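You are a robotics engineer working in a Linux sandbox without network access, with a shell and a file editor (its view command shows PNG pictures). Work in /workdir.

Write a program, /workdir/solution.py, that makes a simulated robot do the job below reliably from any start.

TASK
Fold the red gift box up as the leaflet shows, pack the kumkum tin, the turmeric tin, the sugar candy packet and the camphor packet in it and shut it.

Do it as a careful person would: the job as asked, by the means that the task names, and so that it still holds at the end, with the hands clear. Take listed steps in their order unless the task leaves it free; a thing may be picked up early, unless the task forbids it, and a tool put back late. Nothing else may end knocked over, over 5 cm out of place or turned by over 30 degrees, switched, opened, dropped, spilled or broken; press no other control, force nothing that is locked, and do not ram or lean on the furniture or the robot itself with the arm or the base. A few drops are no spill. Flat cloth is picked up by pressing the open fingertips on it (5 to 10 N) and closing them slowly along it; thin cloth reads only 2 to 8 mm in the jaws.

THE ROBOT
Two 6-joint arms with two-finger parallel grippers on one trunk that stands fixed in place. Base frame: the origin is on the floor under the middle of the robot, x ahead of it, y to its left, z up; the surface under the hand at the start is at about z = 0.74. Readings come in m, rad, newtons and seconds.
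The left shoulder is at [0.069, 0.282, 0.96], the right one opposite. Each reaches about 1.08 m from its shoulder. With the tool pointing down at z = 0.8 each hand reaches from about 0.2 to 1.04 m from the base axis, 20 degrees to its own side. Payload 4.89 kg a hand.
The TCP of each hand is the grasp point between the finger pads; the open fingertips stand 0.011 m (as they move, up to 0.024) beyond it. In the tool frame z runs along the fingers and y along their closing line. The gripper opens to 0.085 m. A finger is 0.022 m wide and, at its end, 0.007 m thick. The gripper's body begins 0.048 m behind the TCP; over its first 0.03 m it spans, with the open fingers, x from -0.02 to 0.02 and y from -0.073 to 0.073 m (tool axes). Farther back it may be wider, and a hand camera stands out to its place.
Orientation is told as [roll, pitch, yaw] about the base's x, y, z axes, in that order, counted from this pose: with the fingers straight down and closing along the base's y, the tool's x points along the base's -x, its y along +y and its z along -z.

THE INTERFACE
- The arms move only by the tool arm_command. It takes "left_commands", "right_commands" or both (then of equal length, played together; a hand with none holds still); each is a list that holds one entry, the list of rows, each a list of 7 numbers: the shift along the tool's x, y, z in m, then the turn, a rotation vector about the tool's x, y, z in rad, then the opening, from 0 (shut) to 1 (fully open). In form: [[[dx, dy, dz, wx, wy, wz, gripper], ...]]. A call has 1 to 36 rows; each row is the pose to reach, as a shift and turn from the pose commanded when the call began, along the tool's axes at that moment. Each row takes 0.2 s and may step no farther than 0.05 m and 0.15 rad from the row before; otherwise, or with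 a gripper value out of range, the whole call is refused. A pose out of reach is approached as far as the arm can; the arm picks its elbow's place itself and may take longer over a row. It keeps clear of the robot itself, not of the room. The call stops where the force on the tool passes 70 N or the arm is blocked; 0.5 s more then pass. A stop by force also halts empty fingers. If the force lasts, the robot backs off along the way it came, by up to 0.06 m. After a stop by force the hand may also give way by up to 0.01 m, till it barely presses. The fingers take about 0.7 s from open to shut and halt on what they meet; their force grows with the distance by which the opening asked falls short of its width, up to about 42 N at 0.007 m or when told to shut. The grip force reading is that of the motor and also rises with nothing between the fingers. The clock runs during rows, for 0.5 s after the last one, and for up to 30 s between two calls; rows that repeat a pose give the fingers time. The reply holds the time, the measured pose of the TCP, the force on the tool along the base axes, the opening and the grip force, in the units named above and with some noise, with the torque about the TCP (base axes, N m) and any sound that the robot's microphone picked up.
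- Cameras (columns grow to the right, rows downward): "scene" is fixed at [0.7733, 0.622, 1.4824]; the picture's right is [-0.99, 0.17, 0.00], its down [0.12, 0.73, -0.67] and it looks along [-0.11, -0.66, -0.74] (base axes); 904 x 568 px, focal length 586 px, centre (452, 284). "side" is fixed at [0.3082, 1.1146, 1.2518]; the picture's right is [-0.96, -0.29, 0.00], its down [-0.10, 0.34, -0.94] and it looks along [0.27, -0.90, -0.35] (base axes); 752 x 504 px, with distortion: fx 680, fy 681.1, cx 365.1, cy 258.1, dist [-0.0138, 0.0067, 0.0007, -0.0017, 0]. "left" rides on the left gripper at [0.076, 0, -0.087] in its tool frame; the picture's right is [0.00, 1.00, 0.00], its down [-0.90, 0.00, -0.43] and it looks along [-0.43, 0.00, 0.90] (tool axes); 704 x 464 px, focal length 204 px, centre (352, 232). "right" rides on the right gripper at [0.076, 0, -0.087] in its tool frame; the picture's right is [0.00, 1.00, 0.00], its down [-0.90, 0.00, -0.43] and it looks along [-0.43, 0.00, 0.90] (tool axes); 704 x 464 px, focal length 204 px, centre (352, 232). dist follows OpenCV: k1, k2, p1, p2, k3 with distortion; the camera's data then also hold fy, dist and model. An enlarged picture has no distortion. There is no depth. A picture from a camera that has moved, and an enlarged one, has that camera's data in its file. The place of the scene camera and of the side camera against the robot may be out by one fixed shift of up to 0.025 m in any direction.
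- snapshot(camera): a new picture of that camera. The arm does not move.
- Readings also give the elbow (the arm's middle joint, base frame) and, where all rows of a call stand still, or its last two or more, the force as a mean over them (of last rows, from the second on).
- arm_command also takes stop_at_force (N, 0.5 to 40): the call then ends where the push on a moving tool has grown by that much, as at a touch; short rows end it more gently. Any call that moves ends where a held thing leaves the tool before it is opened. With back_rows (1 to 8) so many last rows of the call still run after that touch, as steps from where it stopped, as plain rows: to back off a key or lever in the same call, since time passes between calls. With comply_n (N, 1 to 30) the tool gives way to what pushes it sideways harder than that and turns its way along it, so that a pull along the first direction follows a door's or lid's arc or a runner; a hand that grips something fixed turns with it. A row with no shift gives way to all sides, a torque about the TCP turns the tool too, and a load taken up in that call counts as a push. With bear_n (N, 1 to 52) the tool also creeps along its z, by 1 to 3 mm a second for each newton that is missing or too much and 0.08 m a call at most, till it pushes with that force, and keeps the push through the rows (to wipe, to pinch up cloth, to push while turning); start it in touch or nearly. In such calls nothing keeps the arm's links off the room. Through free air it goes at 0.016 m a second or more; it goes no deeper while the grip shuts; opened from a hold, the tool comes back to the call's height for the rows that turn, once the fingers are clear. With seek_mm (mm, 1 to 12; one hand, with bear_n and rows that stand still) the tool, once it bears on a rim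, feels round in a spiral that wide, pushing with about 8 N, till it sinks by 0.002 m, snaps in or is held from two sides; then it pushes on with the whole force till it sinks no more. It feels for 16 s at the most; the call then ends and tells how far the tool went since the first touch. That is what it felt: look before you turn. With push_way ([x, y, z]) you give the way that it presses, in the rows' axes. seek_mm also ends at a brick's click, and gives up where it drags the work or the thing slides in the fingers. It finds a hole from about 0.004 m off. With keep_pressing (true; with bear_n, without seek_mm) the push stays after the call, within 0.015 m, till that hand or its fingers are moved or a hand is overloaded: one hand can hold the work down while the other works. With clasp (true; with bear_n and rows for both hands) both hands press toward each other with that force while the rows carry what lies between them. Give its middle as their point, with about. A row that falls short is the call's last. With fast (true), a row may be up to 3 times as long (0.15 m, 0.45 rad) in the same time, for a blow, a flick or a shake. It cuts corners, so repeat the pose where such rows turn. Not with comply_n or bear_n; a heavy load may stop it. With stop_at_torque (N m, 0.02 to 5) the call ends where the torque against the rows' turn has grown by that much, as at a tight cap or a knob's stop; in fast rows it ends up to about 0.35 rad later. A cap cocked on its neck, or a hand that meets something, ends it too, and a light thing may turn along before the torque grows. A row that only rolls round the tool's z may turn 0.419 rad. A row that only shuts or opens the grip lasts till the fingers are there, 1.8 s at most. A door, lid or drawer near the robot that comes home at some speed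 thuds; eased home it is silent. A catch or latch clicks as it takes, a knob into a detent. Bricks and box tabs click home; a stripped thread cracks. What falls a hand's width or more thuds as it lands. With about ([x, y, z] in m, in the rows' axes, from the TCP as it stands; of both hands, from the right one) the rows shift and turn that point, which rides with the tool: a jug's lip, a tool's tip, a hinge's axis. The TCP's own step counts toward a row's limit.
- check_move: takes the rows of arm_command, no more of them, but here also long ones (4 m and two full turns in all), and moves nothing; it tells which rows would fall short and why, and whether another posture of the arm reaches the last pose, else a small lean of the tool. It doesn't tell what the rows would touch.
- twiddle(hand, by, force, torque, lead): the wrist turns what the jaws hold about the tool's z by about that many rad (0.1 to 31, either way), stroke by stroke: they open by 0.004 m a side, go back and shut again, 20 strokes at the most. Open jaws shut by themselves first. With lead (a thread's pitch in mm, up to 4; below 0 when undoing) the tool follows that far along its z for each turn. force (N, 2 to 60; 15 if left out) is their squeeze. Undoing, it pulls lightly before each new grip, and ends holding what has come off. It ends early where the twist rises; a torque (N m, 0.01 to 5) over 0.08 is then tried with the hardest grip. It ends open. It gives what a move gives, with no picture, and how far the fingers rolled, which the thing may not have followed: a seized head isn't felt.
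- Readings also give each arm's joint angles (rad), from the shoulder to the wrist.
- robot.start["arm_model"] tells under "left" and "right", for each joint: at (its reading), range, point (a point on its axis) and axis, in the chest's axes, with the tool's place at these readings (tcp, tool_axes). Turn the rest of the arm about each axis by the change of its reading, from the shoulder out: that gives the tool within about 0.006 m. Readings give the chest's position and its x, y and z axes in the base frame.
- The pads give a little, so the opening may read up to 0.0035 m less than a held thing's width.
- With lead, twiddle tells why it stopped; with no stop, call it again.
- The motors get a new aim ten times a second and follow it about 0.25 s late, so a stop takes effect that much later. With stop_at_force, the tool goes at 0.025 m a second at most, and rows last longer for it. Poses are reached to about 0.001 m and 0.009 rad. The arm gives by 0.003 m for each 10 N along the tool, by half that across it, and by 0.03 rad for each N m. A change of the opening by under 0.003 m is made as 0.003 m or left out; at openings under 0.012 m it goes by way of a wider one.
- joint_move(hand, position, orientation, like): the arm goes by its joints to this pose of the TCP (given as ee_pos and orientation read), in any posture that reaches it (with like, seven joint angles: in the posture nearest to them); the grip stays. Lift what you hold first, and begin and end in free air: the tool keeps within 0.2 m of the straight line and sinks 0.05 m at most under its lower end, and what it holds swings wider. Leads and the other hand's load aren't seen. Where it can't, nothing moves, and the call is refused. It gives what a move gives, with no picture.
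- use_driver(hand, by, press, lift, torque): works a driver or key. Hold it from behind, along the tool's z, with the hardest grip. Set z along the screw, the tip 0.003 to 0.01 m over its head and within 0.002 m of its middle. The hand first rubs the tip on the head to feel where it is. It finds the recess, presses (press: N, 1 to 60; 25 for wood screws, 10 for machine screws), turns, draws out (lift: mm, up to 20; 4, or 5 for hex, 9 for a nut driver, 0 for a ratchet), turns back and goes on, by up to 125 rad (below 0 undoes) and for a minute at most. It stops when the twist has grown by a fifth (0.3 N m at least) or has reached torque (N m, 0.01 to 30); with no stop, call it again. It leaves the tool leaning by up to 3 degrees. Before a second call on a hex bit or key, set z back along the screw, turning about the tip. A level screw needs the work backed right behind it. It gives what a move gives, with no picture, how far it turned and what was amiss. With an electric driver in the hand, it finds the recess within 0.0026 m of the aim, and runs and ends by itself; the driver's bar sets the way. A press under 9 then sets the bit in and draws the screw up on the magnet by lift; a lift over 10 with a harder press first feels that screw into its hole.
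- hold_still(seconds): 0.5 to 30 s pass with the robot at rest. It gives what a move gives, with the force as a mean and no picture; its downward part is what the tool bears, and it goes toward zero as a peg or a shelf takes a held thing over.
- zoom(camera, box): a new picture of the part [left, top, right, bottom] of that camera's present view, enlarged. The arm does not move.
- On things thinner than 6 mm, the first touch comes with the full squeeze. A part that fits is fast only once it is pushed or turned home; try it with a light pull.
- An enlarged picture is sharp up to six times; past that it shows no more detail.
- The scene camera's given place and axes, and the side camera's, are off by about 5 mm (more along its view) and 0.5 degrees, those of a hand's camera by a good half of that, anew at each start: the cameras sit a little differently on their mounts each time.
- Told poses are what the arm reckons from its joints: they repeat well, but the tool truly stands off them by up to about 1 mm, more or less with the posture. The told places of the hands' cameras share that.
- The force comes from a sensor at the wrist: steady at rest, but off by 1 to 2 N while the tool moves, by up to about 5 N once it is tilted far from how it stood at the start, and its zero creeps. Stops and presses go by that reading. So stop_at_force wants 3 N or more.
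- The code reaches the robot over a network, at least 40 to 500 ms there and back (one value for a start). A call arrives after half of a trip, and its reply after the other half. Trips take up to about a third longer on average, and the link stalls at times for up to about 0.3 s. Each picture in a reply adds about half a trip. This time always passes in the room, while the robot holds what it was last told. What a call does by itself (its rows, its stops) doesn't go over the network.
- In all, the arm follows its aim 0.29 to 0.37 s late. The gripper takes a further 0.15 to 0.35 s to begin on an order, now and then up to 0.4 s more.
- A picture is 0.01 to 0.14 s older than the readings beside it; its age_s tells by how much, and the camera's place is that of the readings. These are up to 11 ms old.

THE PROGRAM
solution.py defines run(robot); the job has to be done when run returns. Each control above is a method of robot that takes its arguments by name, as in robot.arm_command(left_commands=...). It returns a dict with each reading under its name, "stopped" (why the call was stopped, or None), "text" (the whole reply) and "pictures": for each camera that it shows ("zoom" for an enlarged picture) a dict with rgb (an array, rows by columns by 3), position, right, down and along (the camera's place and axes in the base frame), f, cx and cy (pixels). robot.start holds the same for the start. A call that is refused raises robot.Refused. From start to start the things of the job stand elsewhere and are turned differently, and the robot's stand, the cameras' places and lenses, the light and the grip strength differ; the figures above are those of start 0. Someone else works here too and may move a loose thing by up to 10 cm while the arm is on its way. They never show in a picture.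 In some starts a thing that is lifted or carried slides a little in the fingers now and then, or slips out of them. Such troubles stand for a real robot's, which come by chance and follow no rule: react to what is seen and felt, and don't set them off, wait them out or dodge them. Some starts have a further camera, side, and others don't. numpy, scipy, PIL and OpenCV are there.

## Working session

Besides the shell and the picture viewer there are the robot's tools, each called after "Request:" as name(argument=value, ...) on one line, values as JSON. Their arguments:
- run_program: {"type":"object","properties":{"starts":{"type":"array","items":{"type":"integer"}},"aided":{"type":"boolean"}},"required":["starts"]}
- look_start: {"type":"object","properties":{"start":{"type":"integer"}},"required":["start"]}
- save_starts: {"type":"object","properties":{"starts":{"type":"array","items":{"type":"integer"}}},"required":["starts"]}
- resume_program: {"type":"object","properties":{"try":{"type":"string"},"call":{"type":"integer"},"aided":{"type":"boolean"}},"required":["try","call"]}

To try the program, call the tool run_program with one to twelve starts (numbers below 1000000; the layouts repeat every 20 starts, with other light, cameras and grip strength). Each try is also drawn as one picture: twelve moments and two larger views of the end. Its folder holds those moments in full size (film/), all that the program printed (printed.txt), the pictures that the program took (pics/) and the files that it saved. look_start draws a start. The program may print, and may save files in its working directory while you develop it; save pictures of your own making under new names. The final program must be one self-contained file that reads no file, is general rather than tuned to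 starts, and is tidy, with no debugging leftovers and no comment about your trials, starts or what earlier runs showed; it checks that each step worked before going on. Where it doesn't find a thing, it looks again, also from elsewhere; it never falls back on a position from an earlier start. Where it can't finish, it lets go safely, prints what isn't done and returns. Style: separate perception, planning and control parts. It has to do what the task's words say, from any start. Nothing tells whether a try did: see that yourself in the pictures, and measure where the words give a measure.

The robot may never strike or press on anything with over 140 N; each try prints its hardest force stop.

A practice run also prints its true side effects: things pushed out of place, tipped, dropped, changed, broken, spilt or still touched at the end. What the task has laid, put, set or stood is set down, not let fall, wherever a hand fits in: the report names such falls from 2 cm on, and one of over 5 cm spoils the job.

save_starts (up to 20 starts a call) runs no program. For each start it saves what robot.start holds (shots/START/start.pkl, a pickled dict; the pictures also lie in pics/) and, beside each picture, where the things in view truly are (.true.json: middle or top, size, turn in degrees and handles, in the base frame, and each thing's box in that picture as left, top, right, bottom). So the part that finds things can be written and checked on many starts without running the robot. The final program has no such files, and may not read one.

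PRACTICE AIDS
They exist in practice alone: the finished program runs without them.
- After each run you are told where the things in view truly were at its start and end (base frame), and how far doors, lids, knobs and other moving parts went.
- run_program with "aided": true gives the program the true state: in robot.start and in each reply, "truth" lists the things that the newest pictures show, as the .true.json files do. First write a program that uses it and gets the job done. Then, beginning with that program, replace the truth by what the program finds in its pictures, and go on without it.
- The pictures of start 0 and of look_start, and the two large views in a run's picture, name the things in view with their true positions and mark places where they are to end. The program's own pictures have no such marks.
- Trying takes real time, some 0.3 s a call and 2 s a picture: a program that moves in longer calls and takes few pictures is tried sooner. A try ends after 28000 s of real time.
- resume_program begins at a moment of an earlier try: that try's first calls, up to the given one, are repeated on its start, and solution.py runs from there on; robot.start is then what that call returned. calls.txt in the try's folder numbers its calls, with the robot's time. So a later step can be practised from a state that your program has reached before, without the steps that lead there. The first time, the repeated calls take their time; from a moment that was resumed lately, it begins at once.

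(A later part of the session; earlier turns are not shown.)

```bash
def plan_stroke(box, edge):
    """Two shut grippers, in opposite notches between ears and side walls, slide and turn the blank toward its place.
    Returns each hand's key beside its notch and its keys from there on, or None if no pair of notches will do."""
    start, goal = Frame(box["x"], box["y"], box["yaw"]), laid_out(edge)
    wanted, plans = wrap(goal.yaw - start.yaw), []
    for sx, sy in ((1, 1), (1, -1), (-1, 1), (-1, -1)):
        line = wrap(start.yaw + math.degrees(math.atan2(69.5 * sy, 145.5 * sx)) + 90)
        if abs(line) > 70:
            continue
        turn = float(np.clip(wanted, -70 - line, 70 - line))
        frames = [start]
        if abs(wanted) > 20:
            frames += [Frame(*(turning_place(edge) - turn2(yaw) @ HUB), yaw)
                       for yaw in start.yaw + np.linspace(0, turn, 2 + int(abs(turn) / 5))]
        if turn == wanted:
            frames.append(goal._replace(yaw=start.yaw + turn))
        cam = 90 * round((-180 - start.yaw - turn / 2) / 90)
        x, y = (145.5, 69.5) if cam % 180 else (150.5, 64.5)
        beside = {hand: start.key(Key(s * sx * (x + 9), s * sy * (y + 9), 0, cam)) for hand, s in SIGN.items()}
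        paths = {hand: [frame.key(Key(s * sx * x, s * sy * y, 0, cam)) for frame in frames] for hand, s in SIGN.items()}
        if abs(turn) >= min(abs(wanted), 5) and all(key.x > edge + 8 and in_reach(hand, key)
                                                    for hand in HANDS for key in [beside[hand], *paths[hand]]):
            cost = 3 * abs(wanted - turn) + max(abs(line), abs(line + turn)) + 15 * (sx * sy * turn > 0)
            plans.append((cost, beside, paths))
    return min(plans, key=lambda plan: plan[0])[1:] if plans else None


def plan_grasp(item, state, hand, obstacles, narrow):
    """How much room the fingers have, and the key that takes the item; narrow asks for a packet's short side."""
    toward = math.degrees(math.atan2(*(shoulder(hand) - place_of(state))[::-1]))
    middle, plans = -180 + 37 * SIGN[hand], []
    for turn in range(0, 360, 15 if item.round else 180 if narrow else 90):
        cam = middle + wrap(state["yaw"] + turn - middle)
        size = item.length if turn % 180 else item.width
        key = Key(*place_of(state), TABLE + state.get("z", 0.0) + (15 if item.round else 11), cam,
                  LEAN * cos(cam), LEAN * sin(cam), min(size + 16, STROKE))
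        beside = np.abs((obstacles - place_of(state)) @ turn2(cam)) - [14, key.w / 2 + 11]
        room = min(8.0, beside.max(1).min(initial=99))
        cost = abs(wrap(cam - toward)) / 30 - room + (size - item.width) / 10 + 50 * (not in_reach(hand, key))
        plans.append((cost, room, key, size))
    return min(plans)[1:]


def plan_parking(state, others, box, edge):
    """A free spot beside the work, on the item's side of the table."""
    side = 1 if state["y"] > 0 else -1
    spots = np.array([(edge + x, side * y) for x in range(70, 331, 10) for y in range(330, 471, 10)], float)
    crowd = np.linalg.norm(spots[:, None] - np.reshape([place_of(other) for other in others], (-1, 2)), axis=-1)
    cost = (np.linalg.norm(spots - place_of(state), axis=1) + 20 * np.maximum(120 - crowd, 0).sum(1)
            + 20 * np.maximum(335 - distance_to_route(spots, box, edge), 0))
    return spots[cost.argmin()]


def front_key(angle):
    """A shut gripper lifts the overhanging front wall from below, then bears on its outside."""
    if angle < 66:
        y = -HALF_Y - 55 * cos(angle) - 1.5 * sin(angle) + 15 * sin(24) + 2 * cos(24)
        z = 1.5 + 55 * sin(angle) - 1.5 * cos(angle) - 15 * cos(24) + 2 * sin(24)
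    else:
        r = np.interp(angle, [130, 144], [42, 45])
        y, z = -HALF_Y - r * cos(angle) - 1.5 * sin(angle), 1.5 + r * sin(angle) - 1.5 * cos(angle)
    return Key(24, y, z, -90, 10, -24, 0, -11, -4)


BACK = WALL + LID + FLAP


def back_edge_key(angle, press, height, cam=-84, lx=0):
    """One finger presses on the far edge of the blank, to lift it by friction."""
    r = BACK - press
    return Key(-25, HALF_Y + r * cos(angle) + 1.5 * sin(angle), height + r * sin(angle), cam, lx, 0, 60, 11, 35)


def back_under_key(angle, height=1.5, x=30):
    """The other finger, lowered by a lean, takes the lifted edge over and swings it up."""
    if angle > 90:
        r = BACK - 20
        y, z = r * cos(angle) + 2.5 * sin(angle), 1.5 + r * sin(angle) - 1.5 * cos(angle)
    else:
        r = BACK - 1
        y = r * cos(angle) + 1.5 * sin(angle) + 2.5
        z = height + r * sin(angle) - np.interp(angle, [14, 30, 70, 90], [27, 24, 16, 14])
    return Key(x, HALF_Y + y, z, -93, 23, 0, 60, 11, -35)


def back_key(angle, r=45):
    """Both fingers bear on the back wall's outside."""
    return Key(0, HALF_Y + r * cos(angle) + 1.5 * sin(angle), 1.5 + r * sin(angle) - 1.5 * cos(angle), -90, 0, 12, 60, 11)


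def tab_key(crease, wall, end, angle, r, swing, z):
    """A shut gripper, leaning in from the side, swings an upright tab of the front (end -1) or back (end 1) in."""
    m = 1.5 + 11 * abs(cos(angle - swing)) + 4 * abs(sin(angle - swing)) + np.interp(angle, [0, 20], [2.5, 0])
    return Key(crease + r * cos(angle) + m * sin(angle), end * (wall - r * sin(angle) + m * cos(angle)), z,
               -90 - end * swing, 55 * cos(swing), -end * 55 * sin(swing))


def ear_key(end, angle):
    return tab_key(90, 56.8, end, angle, np.interp(angle, [0, 80, 120], [28, 30, 37]),
                   np.interp(angle, [50, 140], [0, 15 + 3 * end]), 17)


def wing_key(angle):
    return tab_key(82, HALF_Y, 1, angle, np.interp(angle, [80, 120], [30, 35]), np.interp(angle, [50, 140], [0, 20]), 102)


def upright_key(end):
    """Pushes the front or back wall, which folding an ear has drawn outward, upright again."""
    return Key(70, end * 68, 36, -87 + end * 13, 53, 3 + end * 13)


def side_edge_key(angle, press, height, cam=-173, ly=0):
    """As back_edge_key, at the outer edge of a side."""
    r = SIDE - 1 - press
    return Key(HALF_X + r * cos(angle) + 1.5 * sin(angle), 16, height + r * sin(angle), cam, 0, ly, 44, 11, 27)


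def side_under_key(angle, height):
    r, depth = SIDE - 2, np.interp(angle, [16, 30, 70, 90], [24, 22, 16, 14])
    lx = np.interp(angle, [25, 70], [0, 22])
    x = HALF_X + r * cos(angle) + 1.5 * sin(angle) + 2.5 * (angle < 60) - depth * sin(min(lx, 90 - angle))
    return Key(x, np.interp(angle, [35, 80], [-32, -44]), height + r * sin(angle) - depth * cos(lx),
               np.interp(angle, [60, 85], [-183, -180]), lx, np.interp(angle, [35, 80], [-26, -6]), 44, 11, -27)


def side_turn_key(turn):
    """Behind the upright side the gripper turns, so that one finger comes to bear on it and one stands off."""
    w = 44 + 8 * turn / 90
    return Key(96 + (11 * cos(turn) + 3.5 * sin(turn)) * cos(25), 2 - turn / 15, 94, turn - 180, 25, -6, w, 0, w / 2 + 3)


def side_over_key(angle):
    """That finger lays the inner wall over toward the box; 0 is level."""
    return Key(91 - 44 * cos(angle) - 2 * sin(angle), -4, 56.5 - 44 * sin(angle) + 2 * cos(angle), -90, 25, -6, 52, 0, 31)


def side_roll_key(angle):
    """The closing fingers roll the inner wall down against the outer one."""
    r, lx = np.interp(angle, [0, 90], [39, 41]), np.interp(angle, [0, 30, 60, 85], [25, 20, 12, 0])
    x = 86.4 - r * cos(angle) - 1.5 * sin(angle)
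    w = (95 - x) / cos(lx)
    return Key(x, -4, 56.5 - r * sin(angle) + 1.5 * cos(angle), -90, lx, -6, w, 0, w / 2)


def flap_key(rise, angle, r, ly=0, ox=0):
    """A point on the flap's outside, r from its crease, with the lid raised by rise and the flap folded by angle."""
    dip = angle - rise
    return Key(-30, HALF_Y - LID * cos(rise) - r * cos(dip) - 1.5 * sin(dip),
               56.8 + LID * sin(rise) - r * sin(dip) + 1.5 * cos(dip), -90, 0, ly, 0, ox)


def fork_key(rise, angle, r, back, gap=0):
    """The open fingers straddle the crease between lid and flap, and so steer both."""
    front = flap_key(rise, angle, r)
    dy = HALF_Y - (LID - back) * cos(rise) + (1.5 + gap) * sin(rise) - front.y
    dz = 56.8 + (LID - back) * sin(rise) + (1.5 + gap) * cos(rise) - front.z
    return Key(-25, front.y + dy / 2, front.z + dz / 2, 0, 0, -math.degrees(math.atan2(dz, dy)), math.hypot(dy, dz))
EOF
cat > dev/job.py <<'EOF'


# ---------------------------------------------------------------- the job

class Job:
    """The steps in the leaflet's order. Each ends with a check, and raises Setback if that fails."""

    def __init__(self, robot):
        self.arms, self.eyes = Arms(robot), Eyes(robot)
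        self.box, self.items, self.edge = None, {}, None
        self.holding = None
        self.views = []

    def steps(self):
        return [("find the things", self.survey), ("lay the blank out", self.lay_out),
                ("fold the front wall", self.fold_front), ("lift the back wall", self.lift_back),
                ("fold the back wall", self.fold_back), ("move the box off the edge", self.push_away),
                *[(f"fold the {hand} ears", self.fold_ears, hand) for hand in ("right", "left")],
                *[(f"fold and lock the {hand} side", self.fold_side, hand) for hand in ("left", "right")],
                *[(f"pack the {item.name}", self.pack, item) for item in SLOTS],
                *[(f"fold the {hand} wing", self.fold_wing, hand) for hand in ("left", "right")],
                ("fold the flap", self.fold_flap), ("shut the lid", self.shut_lid)]

    # ---- moving and looking

    def frame(self, hand="right"):
        return Frame(self.box["x"], self.box["y"], FACING + wrap(self.box["yaw"] - FACING), SIGN[hand])

    def move(self, paths, **options):
        stopped = self.arms.move(paths, **options)
        if stopped and "stop_at_force" not in options:
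            raise Setback(stopped)
        return stopped

    def go(self, hand, *keys, **options):
        return self.move({hand: self.frame(hand).keys(*keys)}, **options)

    def felt(self, hand):
        """Where the hand is, in its box frame."""
        key = self.arms.measured(hand)
        return np.array([*self.frame(hand).local(key[:2]), key.z - TABLE])

    def free_hands(self):
        return [hand for hand in HANDS if not self.holding or hand != self.holding[0]]

    def perch(self, hands, z=PERCH.z):
        frames = {hand: self.frame(hand) if self.box.get("front") else self.frame(hand)._replace(yaw=FACING)
                  for hand in hands}
        self.move({hand: frame.keys(*[PERCH.but(z=z)] * 3) for hand, frame in frames.items()})

    def look(self, *creases, hands=None, z=PERCH.z):
        """Finds the box again from beside it, and measures the named creases; returns how far it has moved."""
        hands = hands or self.free_hands()
        for height in (z, z + 130):
            self.perch(hands, height)
            self.views = [self.eyes.view(hand) for hand in hands]
            box = self.eyes.box(self.views, self.box, creases)
            if box:
                moved = np.linalg.norm(place_of(box) - place_of(self.box)) + 2 * abs(wrap(box["yaw"] - self.box["yaw"]))
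                self.box = box
                return moved
        raise Setback("the box isn't seen")

    def expect(self, angles, tolerance=20, **options):
        self.box.update(angles)
        self.look(*angles, **options)
        for name, angle in angles.items():
            if abs(self.box[name] - angle) > tolerance:
                raise Setback(f"the {name} stands at {self.box[name]:.0f} degrees")

    def hold(self, hand, key):
        """One hand presses the box on the table while the other works."""
        if self.holding == (hand, key):
            return
        self.release()
        for _ in range(3):
            self.go(hand, key.but(z=100))
            if self.look(hands=[OTHER[hand]]) < 8:
                break
        self.holding = (hand, key)
        self.go(hand, key.moved(z=8))
        self.go(hand, *[key.moved(z=-8.5)] * 2, step=6)
        if self.arms.force(hand)[2] < 9:
            raise Setback("the holding hand feels no box")

    def release(self):
        if self.holding:
            hand, key = self.holding
            self.holding = None
            self.go(hand, key.moved(z=10), key.but(z=100), PERCH)

    # ---- making ready

    def survey(self):
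        self.holding, views = None, []
        for x, y, turn in ((580, 200, 0), (680, 300, 90), (500, 330, -30), (760, 170, 20)):
            self.move({hand: [Key(x, -s * y, TABLE + 325, -180 + s * turn, w=STROKE)] * 4 for hand, s in SIGN.items()})
            views = views[-2:] + [self.eyes.view(hand) for hand in HANDS]
            self.box = self.eyes.find_blank(views) if len(views) > 2 else None
            if self.box:
                self.edge = self.eyes.table_edge(views, self.box)
                for item in ITEMS:
                    self.items[item] = self.eyes.find_item(item, views, self.box, self.edge) or self.items.get(item)
                if all(self.items.values()):
                    return
        raise Setback("not everything is seen")

    def lay_out(self):
        """Clears the middle of the table and slides the blank there, its front wall over the edge."""
        for _ in range(14):
            blocking = [item for item in ITEMS if self.grasp(item, True)[1] < 2
                        or distance_to_route(place_of(self.items[item]), self.box, self.edge) < 300]
            goal = laid_out(self.edge)
            ahead, aside = self.frame().point(24, -HALF_Y) - goal.point(24, -HALF_Y)
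            if blocking:
                self.park(max(blocking, key=lambda item: self.grasp(item, False)[1]))
            elif abs(ahead) > 6 or abs(aside) > 30 or abs(wrap(self.box["yaw"] - FACING)) > 4:
                self.slide_blank()
            else:
                return
        raise Setback("the blank doesn't come to its place")

    def slide_blank(self):
        self.look()
        plan = plan_stroke(self.box, self.edge)
        if not plan:
            return self.drag_blank()
        self.move({hand: [key.moved(z=70)] * 3 for hand, key in plan[0].items()})
        box = self.eyes.box([self.eyes.view(hand) for hand in HANDS], self.box)
        if box and np.linalg.norm(place_of(box) - place_of(self.box)) < 5 and abs(box["yaw"] - self.box["yaw"]) < 2:
            beside, paths = plan
            self.move({hand: [key.moved(z=10)] for hand, key in beside.items()})
            self.move({hand: [key.moved(z=-2)] * 2 for hand, key in beside.items()}, step=6)
            level = {hand: self.arms.measured(hand).z - TABLE - 1.5 for hand in HANDS}
            self.move({hand: [key.moved(z=level[hand]) for key in [beside[hand], *keys, keys[-1]]]
                       for hand, keys in paths.items()}, step=16, turn=6)
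            ends = {hand: np.array(keys[-1][:2]) for hand, keys in paths.items()}
            self.move({hand: [keys[-1].moved(*0.025 * (ends[hand] - ends[OTHER[hand]]), z) for z in (2, 70)]
                       for hand, keys in paths.items()})
            moved = Frame(*(ends["left"] + ends["right"]) / 2, self.box["yaw"] + paths["left"][-1].cam - beside["left"].cam)
            self.box.update(x=moved.x, y=moved.y, yaw=moved.yaw)
        self.look()

    def drag_blank(self):
        """Where no notches can be used, one fingertip presses on the floor and draws the blank to the middle."""
        hand = "left" if self.box["y"] > 0 else "right"
        key = Key(*self.frame().point(0, 30), TABLE + CARD, -180)
        shift = turning_place(self.edge) - self.frame().point(*HUB)
        self.move({OTHER[hand]: [self.arms.key[OTHER[hand]].but(y=330 * SIGN[hand])], hand: [key.moved(z=70), key.moved(z=8)]})
        self.move({hand: [key.moved(z=-2), key.moved(z=-2), key.moved(*shift, -2), key.moved(*shift, 20)]}, step=12)
        self.box.update(x=self.box["x"] + shift[0], y=self.box["y"] + shift[1])
        self.look()

    # ---- carrying

    def grasp(self, item, narrow):
        hand = "left" if self.items[item]["y"] > 0 else "right"
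        others = np.vstack([other.footprint(state) for other, state in self.items.items() if other is not item])
        return hand, *plan_grasp(item, self.items[item], hand, others, narrow)

    def pick(self, item, narrow):
        """Takes the item and lifts it; returns the hand and its key as it was on the table."""
        for _ in range(4):
            hand, _, key, size = self.grasp(item, narrow)
            self.move({hand: [key.moved(z=95)] * 3})
            view = self.eyes.view(hand)
            state = self.eyes.item(item, [self.eyes.closer(view, self.items[item], 70)], self.items[item])
            if not state:
                self.items[item] = self.eyes.find_item(item, [view], self.box, self.edge) or self.seek(item)
                continue
            self.items[item] = state
            hand, _, exact, size = self.grasp(item, narrow)
            if abs(exact.cam - key.cam) > 45 or math.dist(exact[:2], key[:2]) > 25:
                continue
            self.move({hand: [exact.moved(z=28)]})
            if not self.move({hand: [exact]}, stop_at_force=8):
                key = exact.but(w=size - 6)
                self.move({hand: [key] * 5})
                if abs(self.arms.width(hand) - size + 1) < 3.5:
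                    self.move({hand: [key.moved(z=35)]}, step=15, carrying=True)
                    return hand, key
                self.move({hand: [exact] * 4})
            self.move({hand: [exact.moved(z=95)]})
        raise Setback(f"the {item.name} can't be gripped")

    def seek(self, item):
        """Looks for an item from several places."""
        for x, y in ((0, 330), (200, 330), (100, 480)):
            self.move({hand: [self.arms.key[hand].but(z=TABLE + 280)] +
                       [Key(self.edge + 130 + x, -SIGN[hand] * y, TABLE + 280, -180, w=STROKE)] * 3
                       for hand in self.free_hands()})
            state = self.eyes.find_item(item, [self.eyes.view(hand) for hand in self.free_hands()], self.box, self.edge)
            if state:
                return state
        raise Setback(f"the {item.name} isn't seen")

    def set_down(self, hand, key):
        """Lowers what the hand carries till it stands, and lets go; returns how far above key that was."""
        self.move({hand: [key.moved(z=-1.5)]}, stop_at_force=5, carrying=True)
        key, early = self.arms.key[hand], self.arms.measured(hand).z - key.z
        key = key.but(w=key.w + 10)
        self.move({hand: [key] * 5})
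        self.move({hand: [key.moved(*np.tan(np.radians([key.lx, key.ly])) * 85, 85)]}, step=25)
        return early

    def park(self, item):
        hand, key = self.pick(item, False)
        x, y = plan_parking(self.items[item], [state for other, state in self.items.items() if other is not item],
                            self.box, self.edge)
        key = key.but(x=x, y=y)
        self.move({hand: [key.moved(z=35), key.moved(z=10)]}, step=35, carrying=True)
        self.set_down(hand, key)
        self.items[item] = {"x": x, "y": y, "yaw": self.items[item]["yaw"]}

    # ---- folding

    def fold_front(self):
        self.hold("left", HOLD_BLANK)
        below = front_key(0)
        self.go("right", below.moved(y=-30, z=75), below.moved(y=-20, z=25))
        if self.go("right", below.moved(y=-20, z=-5), below.moved(y=-4, z=-5), stop_at_force=12):
            raise Setback("the table is in the way under the front wall")
        self.go("right", *[front_key(angle) for angle in range(0, 139, 6)], step=10)
        self.go("right", front_key(146), front_key(154), front_key(161), front_key(168), step=2)
        self.arms.wait(4)
        force = np.linalg.norm(self.arms.force("right"))
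        self.go("right", *[front_key(angle) for angle in range(145, 69, -15)],
                front_key(70).moved(y=-25), front_key(70).moved(y=-30, z=60))
        self.box.update({"right front ear": -38, "left front ear": -38})
        self.release()
        self.expect({"front": 92})
        if force < 8:
            raise Setback("the front wall wasn't felt")

    def feel_edge(self, hand, key, axis):
        """Sets a finger on the table beside an edge of the blank and presses it against that edge.
        That corrects the box's place along the axis; returns the height of the table as this hand reads it."""
        self.go(hand, key(0, -9, 100), key(0, -9, 10))
        self.go(hand, *[key(0, -9, -2)] * 2, step=6)
        height = self.felt(hand)[2] - 0.4
        self.go(hand, *[key(0, 2.5, height)] * 2, step=4)
        shift = np.eye(2)[axis] * (self.felt(hand)[axis] - key(0, 0, 0)[axis])
        if not -1.7 < shift[axis] < 5:
            raise Setback("the blank's edge isn't where it was seen")
        self.box["x"], self.box["y"] = self.frame(hand).point(*shift)
        return height

    def lift_back(self):
        self.hold("left", HOLD_AHEAD)
        height = self.feel_edge("right", back_edge_key, 1)
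        self.go("right", back_edge_key(0, 1.7, height), back_edge_key(2, 1.8, height),
                back_edge_key(7, 2.0, height, lx=11), back_edge_key(13, 2.2, height, lx=23), step=10)
        self.go("right", back_edge_key(13, 2.2, height, -88, 23), back_under_key(13.5, height, 38), turn=3)
        self.go("right", *[back_under_key(angle, height, 38) for angle in (16, 19, 22, 26, 30, 35, 40, 46, 52, 58, 64, 70)], step=25)
        clear = back_under_key(20).moved(y=10)
        self.go("right", *[back_under_key(angle) for angle in range(60, 19, -10)], clear, clear.moved(z=90))
        self.release()
        self.expect({"back": 30}, 15)

    def fold_back(self):
        self.hold("left", HOLD_SIDE)
        clear = back_under_key(20).moved(y=10)
        self.go("right", clear.but(x=150, z=170), clear.moved(z=90), clear, *[back_under_key(angle) for angle in range(30, 131, 10)])
        self.go("right", back_key(130, 120), back_key(130), step=25)
        self.go("right", back_key(145), back_key(157), back_key(169), step=2)
        self.arms.wait(5)
        force = np.linalg.norm(self.arms.force("right"))
        off = back_key(100, 50).but(ly=25)
        self.go("right", back_key(135), off, off.moved(y=50, z=10), off.moved(200, 70, 40).but(w=0, ly=0, cam=-120))
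        self.box.update({"right back ear": -28, "left back ear": -28, "back": 92})
        self.release()
        self.expect({"back": 92, "lid": 0}, 15)
        if force < 8:
            raise Setback("the back wall wasn't felt")

    def push_away(self):
        """Near the trunk the hands can't lean, so two spread fingers push the box farther in by its front wall."""
        if self.box["x"] < WORK_X - 20:
            key = Key(0, -HALF_Y - 1.5, 12, -90, 0, -8, 80, -11)
            self.go("right", key.moved(y=-15, z=90), key.moved(y=-15))
            self.move({"right": [Frame(WORK_X, self.box["y"], FACING).key(key)] * 2}, step=12)
            self.box.update(x=WORK_X, yaw=FACING)
            self.go("right", key.moved(y=-15), key.moved(y=-15, z=90))
            self.look()
            if self.box["x"] < WORK_X - 20:
                raise Setback("the box hasn't moved")

    def fold_ears(self, hand):
        self.hold(OTHER[hand], HOLD_FLOOR)
        for end in (-1, 1):
            outside = ear_key(end, 0).but(y=end * 116)
            self.go(hand, outside.but(x=200, y=end * 70, z=70), outside.but(x=175, z=30), outside, outside)
            self.go(hand, ear_key(end, 0), ear_key(end, 20), step=15)
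            self.go(hand, *[ear_key(end, angle) for angle in np.linspace(35, 158, 9)], step=25)
            self.arms.wait(1)
            self.go(hand, *[ear_key(end, angle) for angle in (130, 105, 80)], ear_key(end, 80).but(x=175, z=30))
        for end in (1, -1) if hand == "left" else ():
            key = upright_key(end)
            self.go(hand, key.but(x=175, y=end * 95), key.but(y=end * 95), key, key,
                    key.but(y=end * 90), key.but(x=175, y=end * 90))
        self.expect({f"{hand} front ear": 87, f"{hand} back ear": 87}, 45)

    def fold_side(self, hand):
        self.hold(OTHER[hand], HOLD_FLOOR)
        height = self.feel_edge(hand, side_edge_key, 0)
        self.go(hand, side_edge_key(0, 1.7, height), side_edge_key(3, 1.8, height),
                side_edge_key(10, 2.2, height, ly=-11), side_edge_key(16, 2.8, height, ly=-26), step=10)
        self.go(hand, side_edge_key(16, 2.8, height, -178, -26), side_under_key(16.5, height), turn=3)
        self.go(hand, *[side_under_key(angle, height) for angle in range(18, 91, 6)],
                *[side_turn_key(turn) for turn in range(0, 91, 15)], step=15)
        self.go(hand, *[side_over_key(angle) for angle in range(-80, 6, 14)],
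                *[side_roll_key(angle) for angle in range(10, 71, 15)], step=15)
        pinch = Key(90, -4, 19, -90, 0, -6)
        self.go(hand, *[pinch.but(x=x) for x in (86, 86, 88, 88, 90, 90, 90)])
        self.go(hand, *[pinch.but(w=26)] * 3, pinch.but(w=26, z=75), *[pinch.but(z=75)] * 2, pinch.but(x=88, z=65))
        self.go(hand, *[pinch.but(x=88, z=51)] * 3, step=5)
        clicked = "click" in self.arms.reply["text"]
        self.go(hand, pinch.but(z=90))
        self.box.update({f"{hand} top": 90, f"{hand} inner": 90})
        self.expect({f"{hand} outer": 90})
        if not clicked:
            raise Setback("the tabs didn't click")

    # ---- packing

    def inspect(self, item):
        """Looks into the box; returns the item's outline in the box frame, or None if it isn't there."""
        self.look()
        views = [self.eyes.closer(view, self.box, 110) for view in self.views]
        state = self.eyes.packed(item, views, self.box)
        if state:
            self.items[item] = state
            return self.frame().local(item.footprint(state))
        return None

    def pack(self, item):
        self.release()
        self.look()
        hand, key = self.pick(item, True)
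        x, y = SLOTS[item]
        key = Key(x * SIGN[hand], y, key.z - TABLE + CARD, -90, 0, -LEAN, key.w)
        self.go(hand, key.but(x=220, y=-10).moved(z=32), key.but(x=150, y=-10).moved(z=66), key.moved(z=66),
                key.moved(z=66), key.moved(z=30), step=35, carrying=True)
        self.set_down(hand, self.frame(hand).key(key))
        outline = self.inspect(item)
        if outline is None:
            raise Setback(f"the {item.name} isn't in the box")
        if item in PUSHED_TO:
            hand = "right" if PUSHED_TO[item] > 0 else "left"
            self.hold(OTHER[hand], HOLD_RIM)
            key = Key((outline[:, 0] * SIGN[hand]).min() - 8, outline[:, 1].mean(), 12, -90, -15, -LEAN, 0, 0, -6)
            end = key.but(x=abs(PUSHED_TO[item]))
            self.go(hand, key.but(y=key.y - 18, z=90), key.moved(y=-5, z=22))
            self.go(hand, key, end, end, stop_at_force=10)
            self.go(hand, end.moved(x=-5), end.moved(-10, -18, 80))
            self.release()
            outline = self.inspect(item)

    # ---- shutting

    def fold_wing(self, hand):
        self.hold(OTHER[hand], HOLD_RIM_WIDE)
        behind = wing_key(0)
        self.go(hand, behind.but(x=185, y=0, z=115), behind.but(x=175, y=85), behind.moved(y=12))
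        self.go(hand, *[wing_key(angle) for angle in (*range(0, 151, 15), 162)], step=20)
        self.arms.wait(2)
        self.go(hand, *[wing_key(angle) for angle in (140, 115, 90)], wing_key(90).but(x=150))
        self.expect({f"{hand} wing": 88}, 25, z=280)

    def fold_flap(self):
        """A shut gripper bears on the flap's upright edge, tips the lid forward and folds the flap under its push."""
        self.hold("left", HOLD_RIM_WIDE)
        self.look("lid", z=280)
        edge = flap_key(180 - self.box["back"] - self.box["lid"], 0, FLAP, -5, 6).moved(y=-1.5)
        self.go("right", edge.moved(z=40), edge.moved(z=4))
        self.go("right", *[edge.moved(z=-2.5)] * 2, step=3)
        self.go("right", *[flap_key(rise, angle, FLAP - press, ly, 6) for rise, angle, press, ly in (
            (84, 3, 3, -9), (78, 6, 4, -14), (79, 15, 6, -16), (82, 30, 4, -16), (84, 45, 2, -16),
            (85, 60, 0, -14), (85, 75, 0, -12), (85, 90, 0, -9))], step=4)
        self.arms.wait(1)
        off = flap_key(87, 50, FLAP, -10, 6)
        self.go("right", flap_key(87, 70, FLAP, -10, 6), off, off.moved(z=15), off.moved(z=50))
        self.expect({"flap": 48}, 20, z=280)

    def shut_lid(self):
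        self.hold("left", HOLD_RIM_WIDE)
        over = fork_key(87, 55, 36, 3, 12)
        self.go("right", over.moved(z=80), *[over.moved(z=30)] * 2, over)
        self.go("right", *[fork_key(*pose) for pose in (
            (87, 80, 34, 10, 10), (82, 95, 30, 20, 2), (65, 100, 28, 28), (45, 105, 28, 33), (32, 110, 28, 35),
            (25, 112, 28, 35), (20, 110, 28, 35), (16, 106, 25, 35))], step=6)
        press = Key(-25, -36, 84, 0, 0, -10, 42, 0, -21)
        self.go("right", press, press, press.but(z=70), press.but(z=56), step=5)
        self.arms.wait(3)
        self.go("right", press.but(z=64), press.but(z=120), step=15)
        self.release()
        self.box["flap"] = 90
        self.expect({"lid": 90}, 8)
EOF
cat > dev/run.py <<'EOF'
import pickle, base64, traceback
SH = {'front': 'f', 'back': 'b', 'lid': 'lid', 'flap': 'tuck'}
for _s in ('left', 'right'):
    for _k, _v in {'front ear': 'fe', 'back ear': 'be', 'outer': 'o', 'top': 't', 'inner': 'i', 'wing': 'w'}.items(): SH[f'{_s} {_k}'] = _s[0] + _v
LOG = open('log.txt', 'a')
def log(*a): print(*a, file=LOG, flush=True)
def run(robot):
    spy = Spy(robot); spy.n = RESUME.get('n', 0); J = Job(spy); A = J.arms; E = J.eyes; saves = {}; first = 0
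    if 'job' in RESUME:
        first, keys, J.box, items, J.edge, hold, E.mounts = pickle.loads(base64.b64decode(RESUME['job']))
        A.key = {h: Key(*k) for h, k in keys.items()}; J.items = dict(zip(ITEMS, items)); J.holding = hold and (hold[0], Key(*hold[1]))
    aided = 'truth' in robot.start
    def berr(b):
        if not b or not aided: return str(b and (round(b['x']), round(b['y']), round(b['yaw'])))
        t = spy.box(); return f"err {t.local([b['x'], b['y']])} {wrap(b['yaw'] - t.yaw):.1f}"
    def wrapm(o, name, show):
        f = getattr(o, name)
        def g(*a, **k):
            r = f(*a, **k); log(f'  [{spy.n}] {name}', show(r, *a, **k)); return r
        setattr(o, name, g)
    def ierr(r, it):
        if not r or not aided: return f'{it.name[:3]} {r and np.array([r["x"], r["y"], r["yaw"]])}'
        t = spy.truth[it.name]; return f"{it.name[:3]} err {place_of(r) - np.array(t['centre'][:2]) * 1000} {0 if it.round else wrap(r['yaw'] - t['yaw'], 180):.0f}"
    wrapm(E, 'box', lambda r, v, l, c=(): f"{''.join(x.hand[0] for x in v)} {E.share:.2f} {berr(r)} " + ' '.join(f"{SH[n]}={r[n]:.0f}({spy.ang.get(SH[n], 0):.0f})" for n in dict.fromkeys((*c, 'front', 'back', 'lid')) if r and n in r))
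    wrapm(E, 'find_blank', lambda r, v: berr(r)); wrapm(E, 'table_edge', lambda r, *a: f'{r:.1f}')
    wrapm(E, 'item', lambda r, it, *a: f'{E.share:.2f} {ierr(r, it)}'); wrapm(E, 'find_item', lambda r, it, *a: ierr(r, it))
    def moved(hands):
        o = ''
        for h in hands:
            m = A.measured(h); F = A.force(h); b = J.frame() if J.box else Frame(0, 0, 0)
            o += f' {h[0]}:{np.r_[b.local(m[:2]), m.z - TABLE]} e{math.dist(m[:3], A.key[h][:3]):.1f} F{np.r_[F[:2] @ turn2(b.yaw), F[2]]} w{A.width(h):.1f}'
        ch = {k: v for k, v in spy.ang.items() if abs(v - spy.shown.get(k, 0)) > .9}; spy.shown.update(ch)
        if aided:
            for n in ('red gift box', *[i.name for i in ITEMS]):
                t = spy.truth.get(n); bb = t and (*[round(1000 * c) for c in t['centre']], round(t['yaw']), t.get('tilt'))
                if bb != spy.shown.get(n): o += f' {n[:3]}{bb}'.replace(', ', ','); spy.shown[n] = bb
        return f'{A.reply["time_s"]:.0f}s' + o + ' ' + ' '.join(f'{k}={v:.0f}' for k, v in ch.items())
    wrapm(A, 'move', lambda r, p, **k: moved(p) + (f' STOP {r[:50]}' if r else '')); wrapm(A, 'wait', lambda r, s: moved(J.free_hands()))
    steps = J.steps()
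    for i, (name, step, *args) in list(enumerate(steps))[first:RESUME.get('last', 99)]:
        saves[spy.n] = base64.b64encode(pickle.dumps((i, {h: tuple(k) for h, k in A.key.items()}, J.box, [J.items.get(it) for it in ITEMS], J.edge, J.holding and (J.holding[0], tuple(J.holding[1])), E.mounts))).decode()
        json.dump(saves, open('saves.json', 'w')); log(f'== {i} {name} (call {spy.n})')
        try: step(*args)
        except Setback as e:
            print('SETBACK', i, name, e); log('SETBACK', e); return
        except Exception:
            print(traceback.format_exc()[-700:]); return
    print('done', spy.ang)
EOF
cat > dev/mk.sh <<'EOF'
#!/bin/bash
# [R=try:call] [L=last step] dev/mk.sh
cd /workdir; python3 - "$R" "$L" > tmp/res.py <<'PY'
import sys, json, glob, os
r, l = sys.argv[1:3]; o = {}
if l: o['last'] = int(l)
if r:
    t, n = r.split(':'); o['n'] = int(n); o['job'] = json.load(open(glob.glob(f'runs/{t}*/saves.json')[0]))[n]
print('RESUME =', o)
PY
cat tmp/res.py dev/core.py dev/see.py dev/plan.py dev/job.py dev/dbg.py dev/run.py > solution.py; python3 -m py_compile solution.py; cut -c1-60 tmp/res.py
EOF
sed -i "s/print('STOP', s.n, r\['stopped'\])/pass/; s/print('  SOUND', s.n, l\[:120\])/log('  SOUND', s.n, l[:120])/; s/or 'click' in l.lower()/or 'heard' in l.lower()/" dev/dbg.py; dev/mk.sh
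cat > tmp/t7.py <<'EOF'
import sys,time,glob; sys.path.insert(0,'/workdir/tmp')
from t1 import *
exec(open('dev/plan.py').read())
for n in (6,7,12,18):
    d=f'runs/042_start{n}/pics/'; th=truth(n); t=time.time()
    V=[View(f.split('_')[1],loadpic(d+f)) for f in ('002_left','003_right','006_left','007_right')]
    E=Eyes(None); b=E.find_blank(V); e=E.table_edge(V,b); o=f'{n} edge {e:.1f}'
    for it in ITEMS:
        s=E.find_item(it,V,b,e); o+=f" {it.name[:3]} {place_of(s)-np.array(th[it.name]['centre'][:2])*1000 if s else None}"
        if it is KUMKUM: k=E.item(it,[View('left',loadpic(d+'011_zoom'))],s); o+=f" ring {E.share:.2f} {place_of(k)-np.array(th[it.name]['centre'][:2])*1000}"
    t1=time.time(); b2=E.box(V[:2],{**b,'x':b['x']+70,'y':b['y']-60,'yaw':b['yaw']+15}); print(o,b2 and place_of(b2)-place_of(b),'%.1f %.1f s'%(t1-t,time.time()-t1))
edges=[425,375,425,475,375,475,475,375,475,375,475,375,525,375,475,475,425,375,375,425]
for n in range(20):
    t=truth(n)['red gift box']; b={'x':t['centre'][0]*1000,'y':t['centre'][1]*1000,'yaw':t['yaw']}; o=f'{n} d={wrap(-90-b["yaw"]):.0f}'
    for k in range(4):
        p=plan_stroke(b,edges[n])
        if not p:
            o+=' drag'; c=turning_place(edges[n])-turn2(b['yaw'])@HUB; b.update(x=c[0],y=c[1]); continue
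        be,pa=p; tr=pa['left'][-1].cam-be['left'].cam; c=(np.array(pa['left'][-1][:2])+pa['right'][-1][:2])/2; b={'x':c[0],'y':c[1],'yaw':b['yaw']+tr}
        o+=f" turn {tr:.0f} cam {be['left'].cam:.0f}"
        if abs(wrap(b['yaw']+90))<1 and abs(b['x']-edges[n]-90)<3: break
    print(o,end=' | ')
EOF
python3 tmp/t7.py
```

```text
RESUME = {}
6 edge 474.9 sug [-0.16 -0.91] cam [ 0.58 -1.19] kum [-2. -6.] ring 0.27 [ 2. -1.] tur [ 0.88 -0.56] [-0.25  0.04] 1.9 0.5 s
7 edge 375.4 sug [ 0.72 -1.63] cam [ 0.35 -0.28] kum [-4. -4.] ring 0.30 [-1.  0.] tur [0.41 1.62] [-0.02  0.07] 1.6 0.6 s
12 edge 525.8 sug [ 3.56 -0.99] cam [ 0.99 -0.28] kum [-7. -2.] ring 0.30 [1. 1.] tur [1.34 0.87] [0.09 0.07] 1.7 0.5 s
18 edge 372.6 sug [-0.03 -3.19] cam [-0.74 -2.54] kum [5. 3.] ring 0.28 [-1.  1.] tur [-1.47  1.78] [-0.08  0.07] 1.7 0.6 s
0 d=123 turn 39 cam -213 turn 84 cam -264 | 1 d=-61 turn -61 cam -119 | 2 d=17 turn 17 cam -197 | 3 d=21 turn 21 cam -201 | 4 d=60 drag turn 60 cam -240 | 5 d=83 turn 83 cam -263 | 6 d=-24 turn -24 cam -156 | 7 d=45 turn 45 cam -225 | 8 d=15 turn 15 cam -195 | 9 d=148 turn 64 cam -238 turn 84 cam -264 | 10 d=62 turn 62 cam -242 | 11 d=135 turn 51 cam -225 turn 84 cam -264 | 12 d=-154 turn -70 cam -116 turn -84 cam -96 | 13 d=71 turn 71 cam -251 | 14 d=-110 turn -26 cam -160 turn -84 cam -96 | 15 d=-36 turn -36 cam -144 | 16 d=102 turn 18 cam -192 turn 84 cam -264 | 17 d=-1 turn -1 cam -179 | 18 d=-14 turn -14 cam -166 | 19 d=-8 turn -8 cam -172 | 
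```

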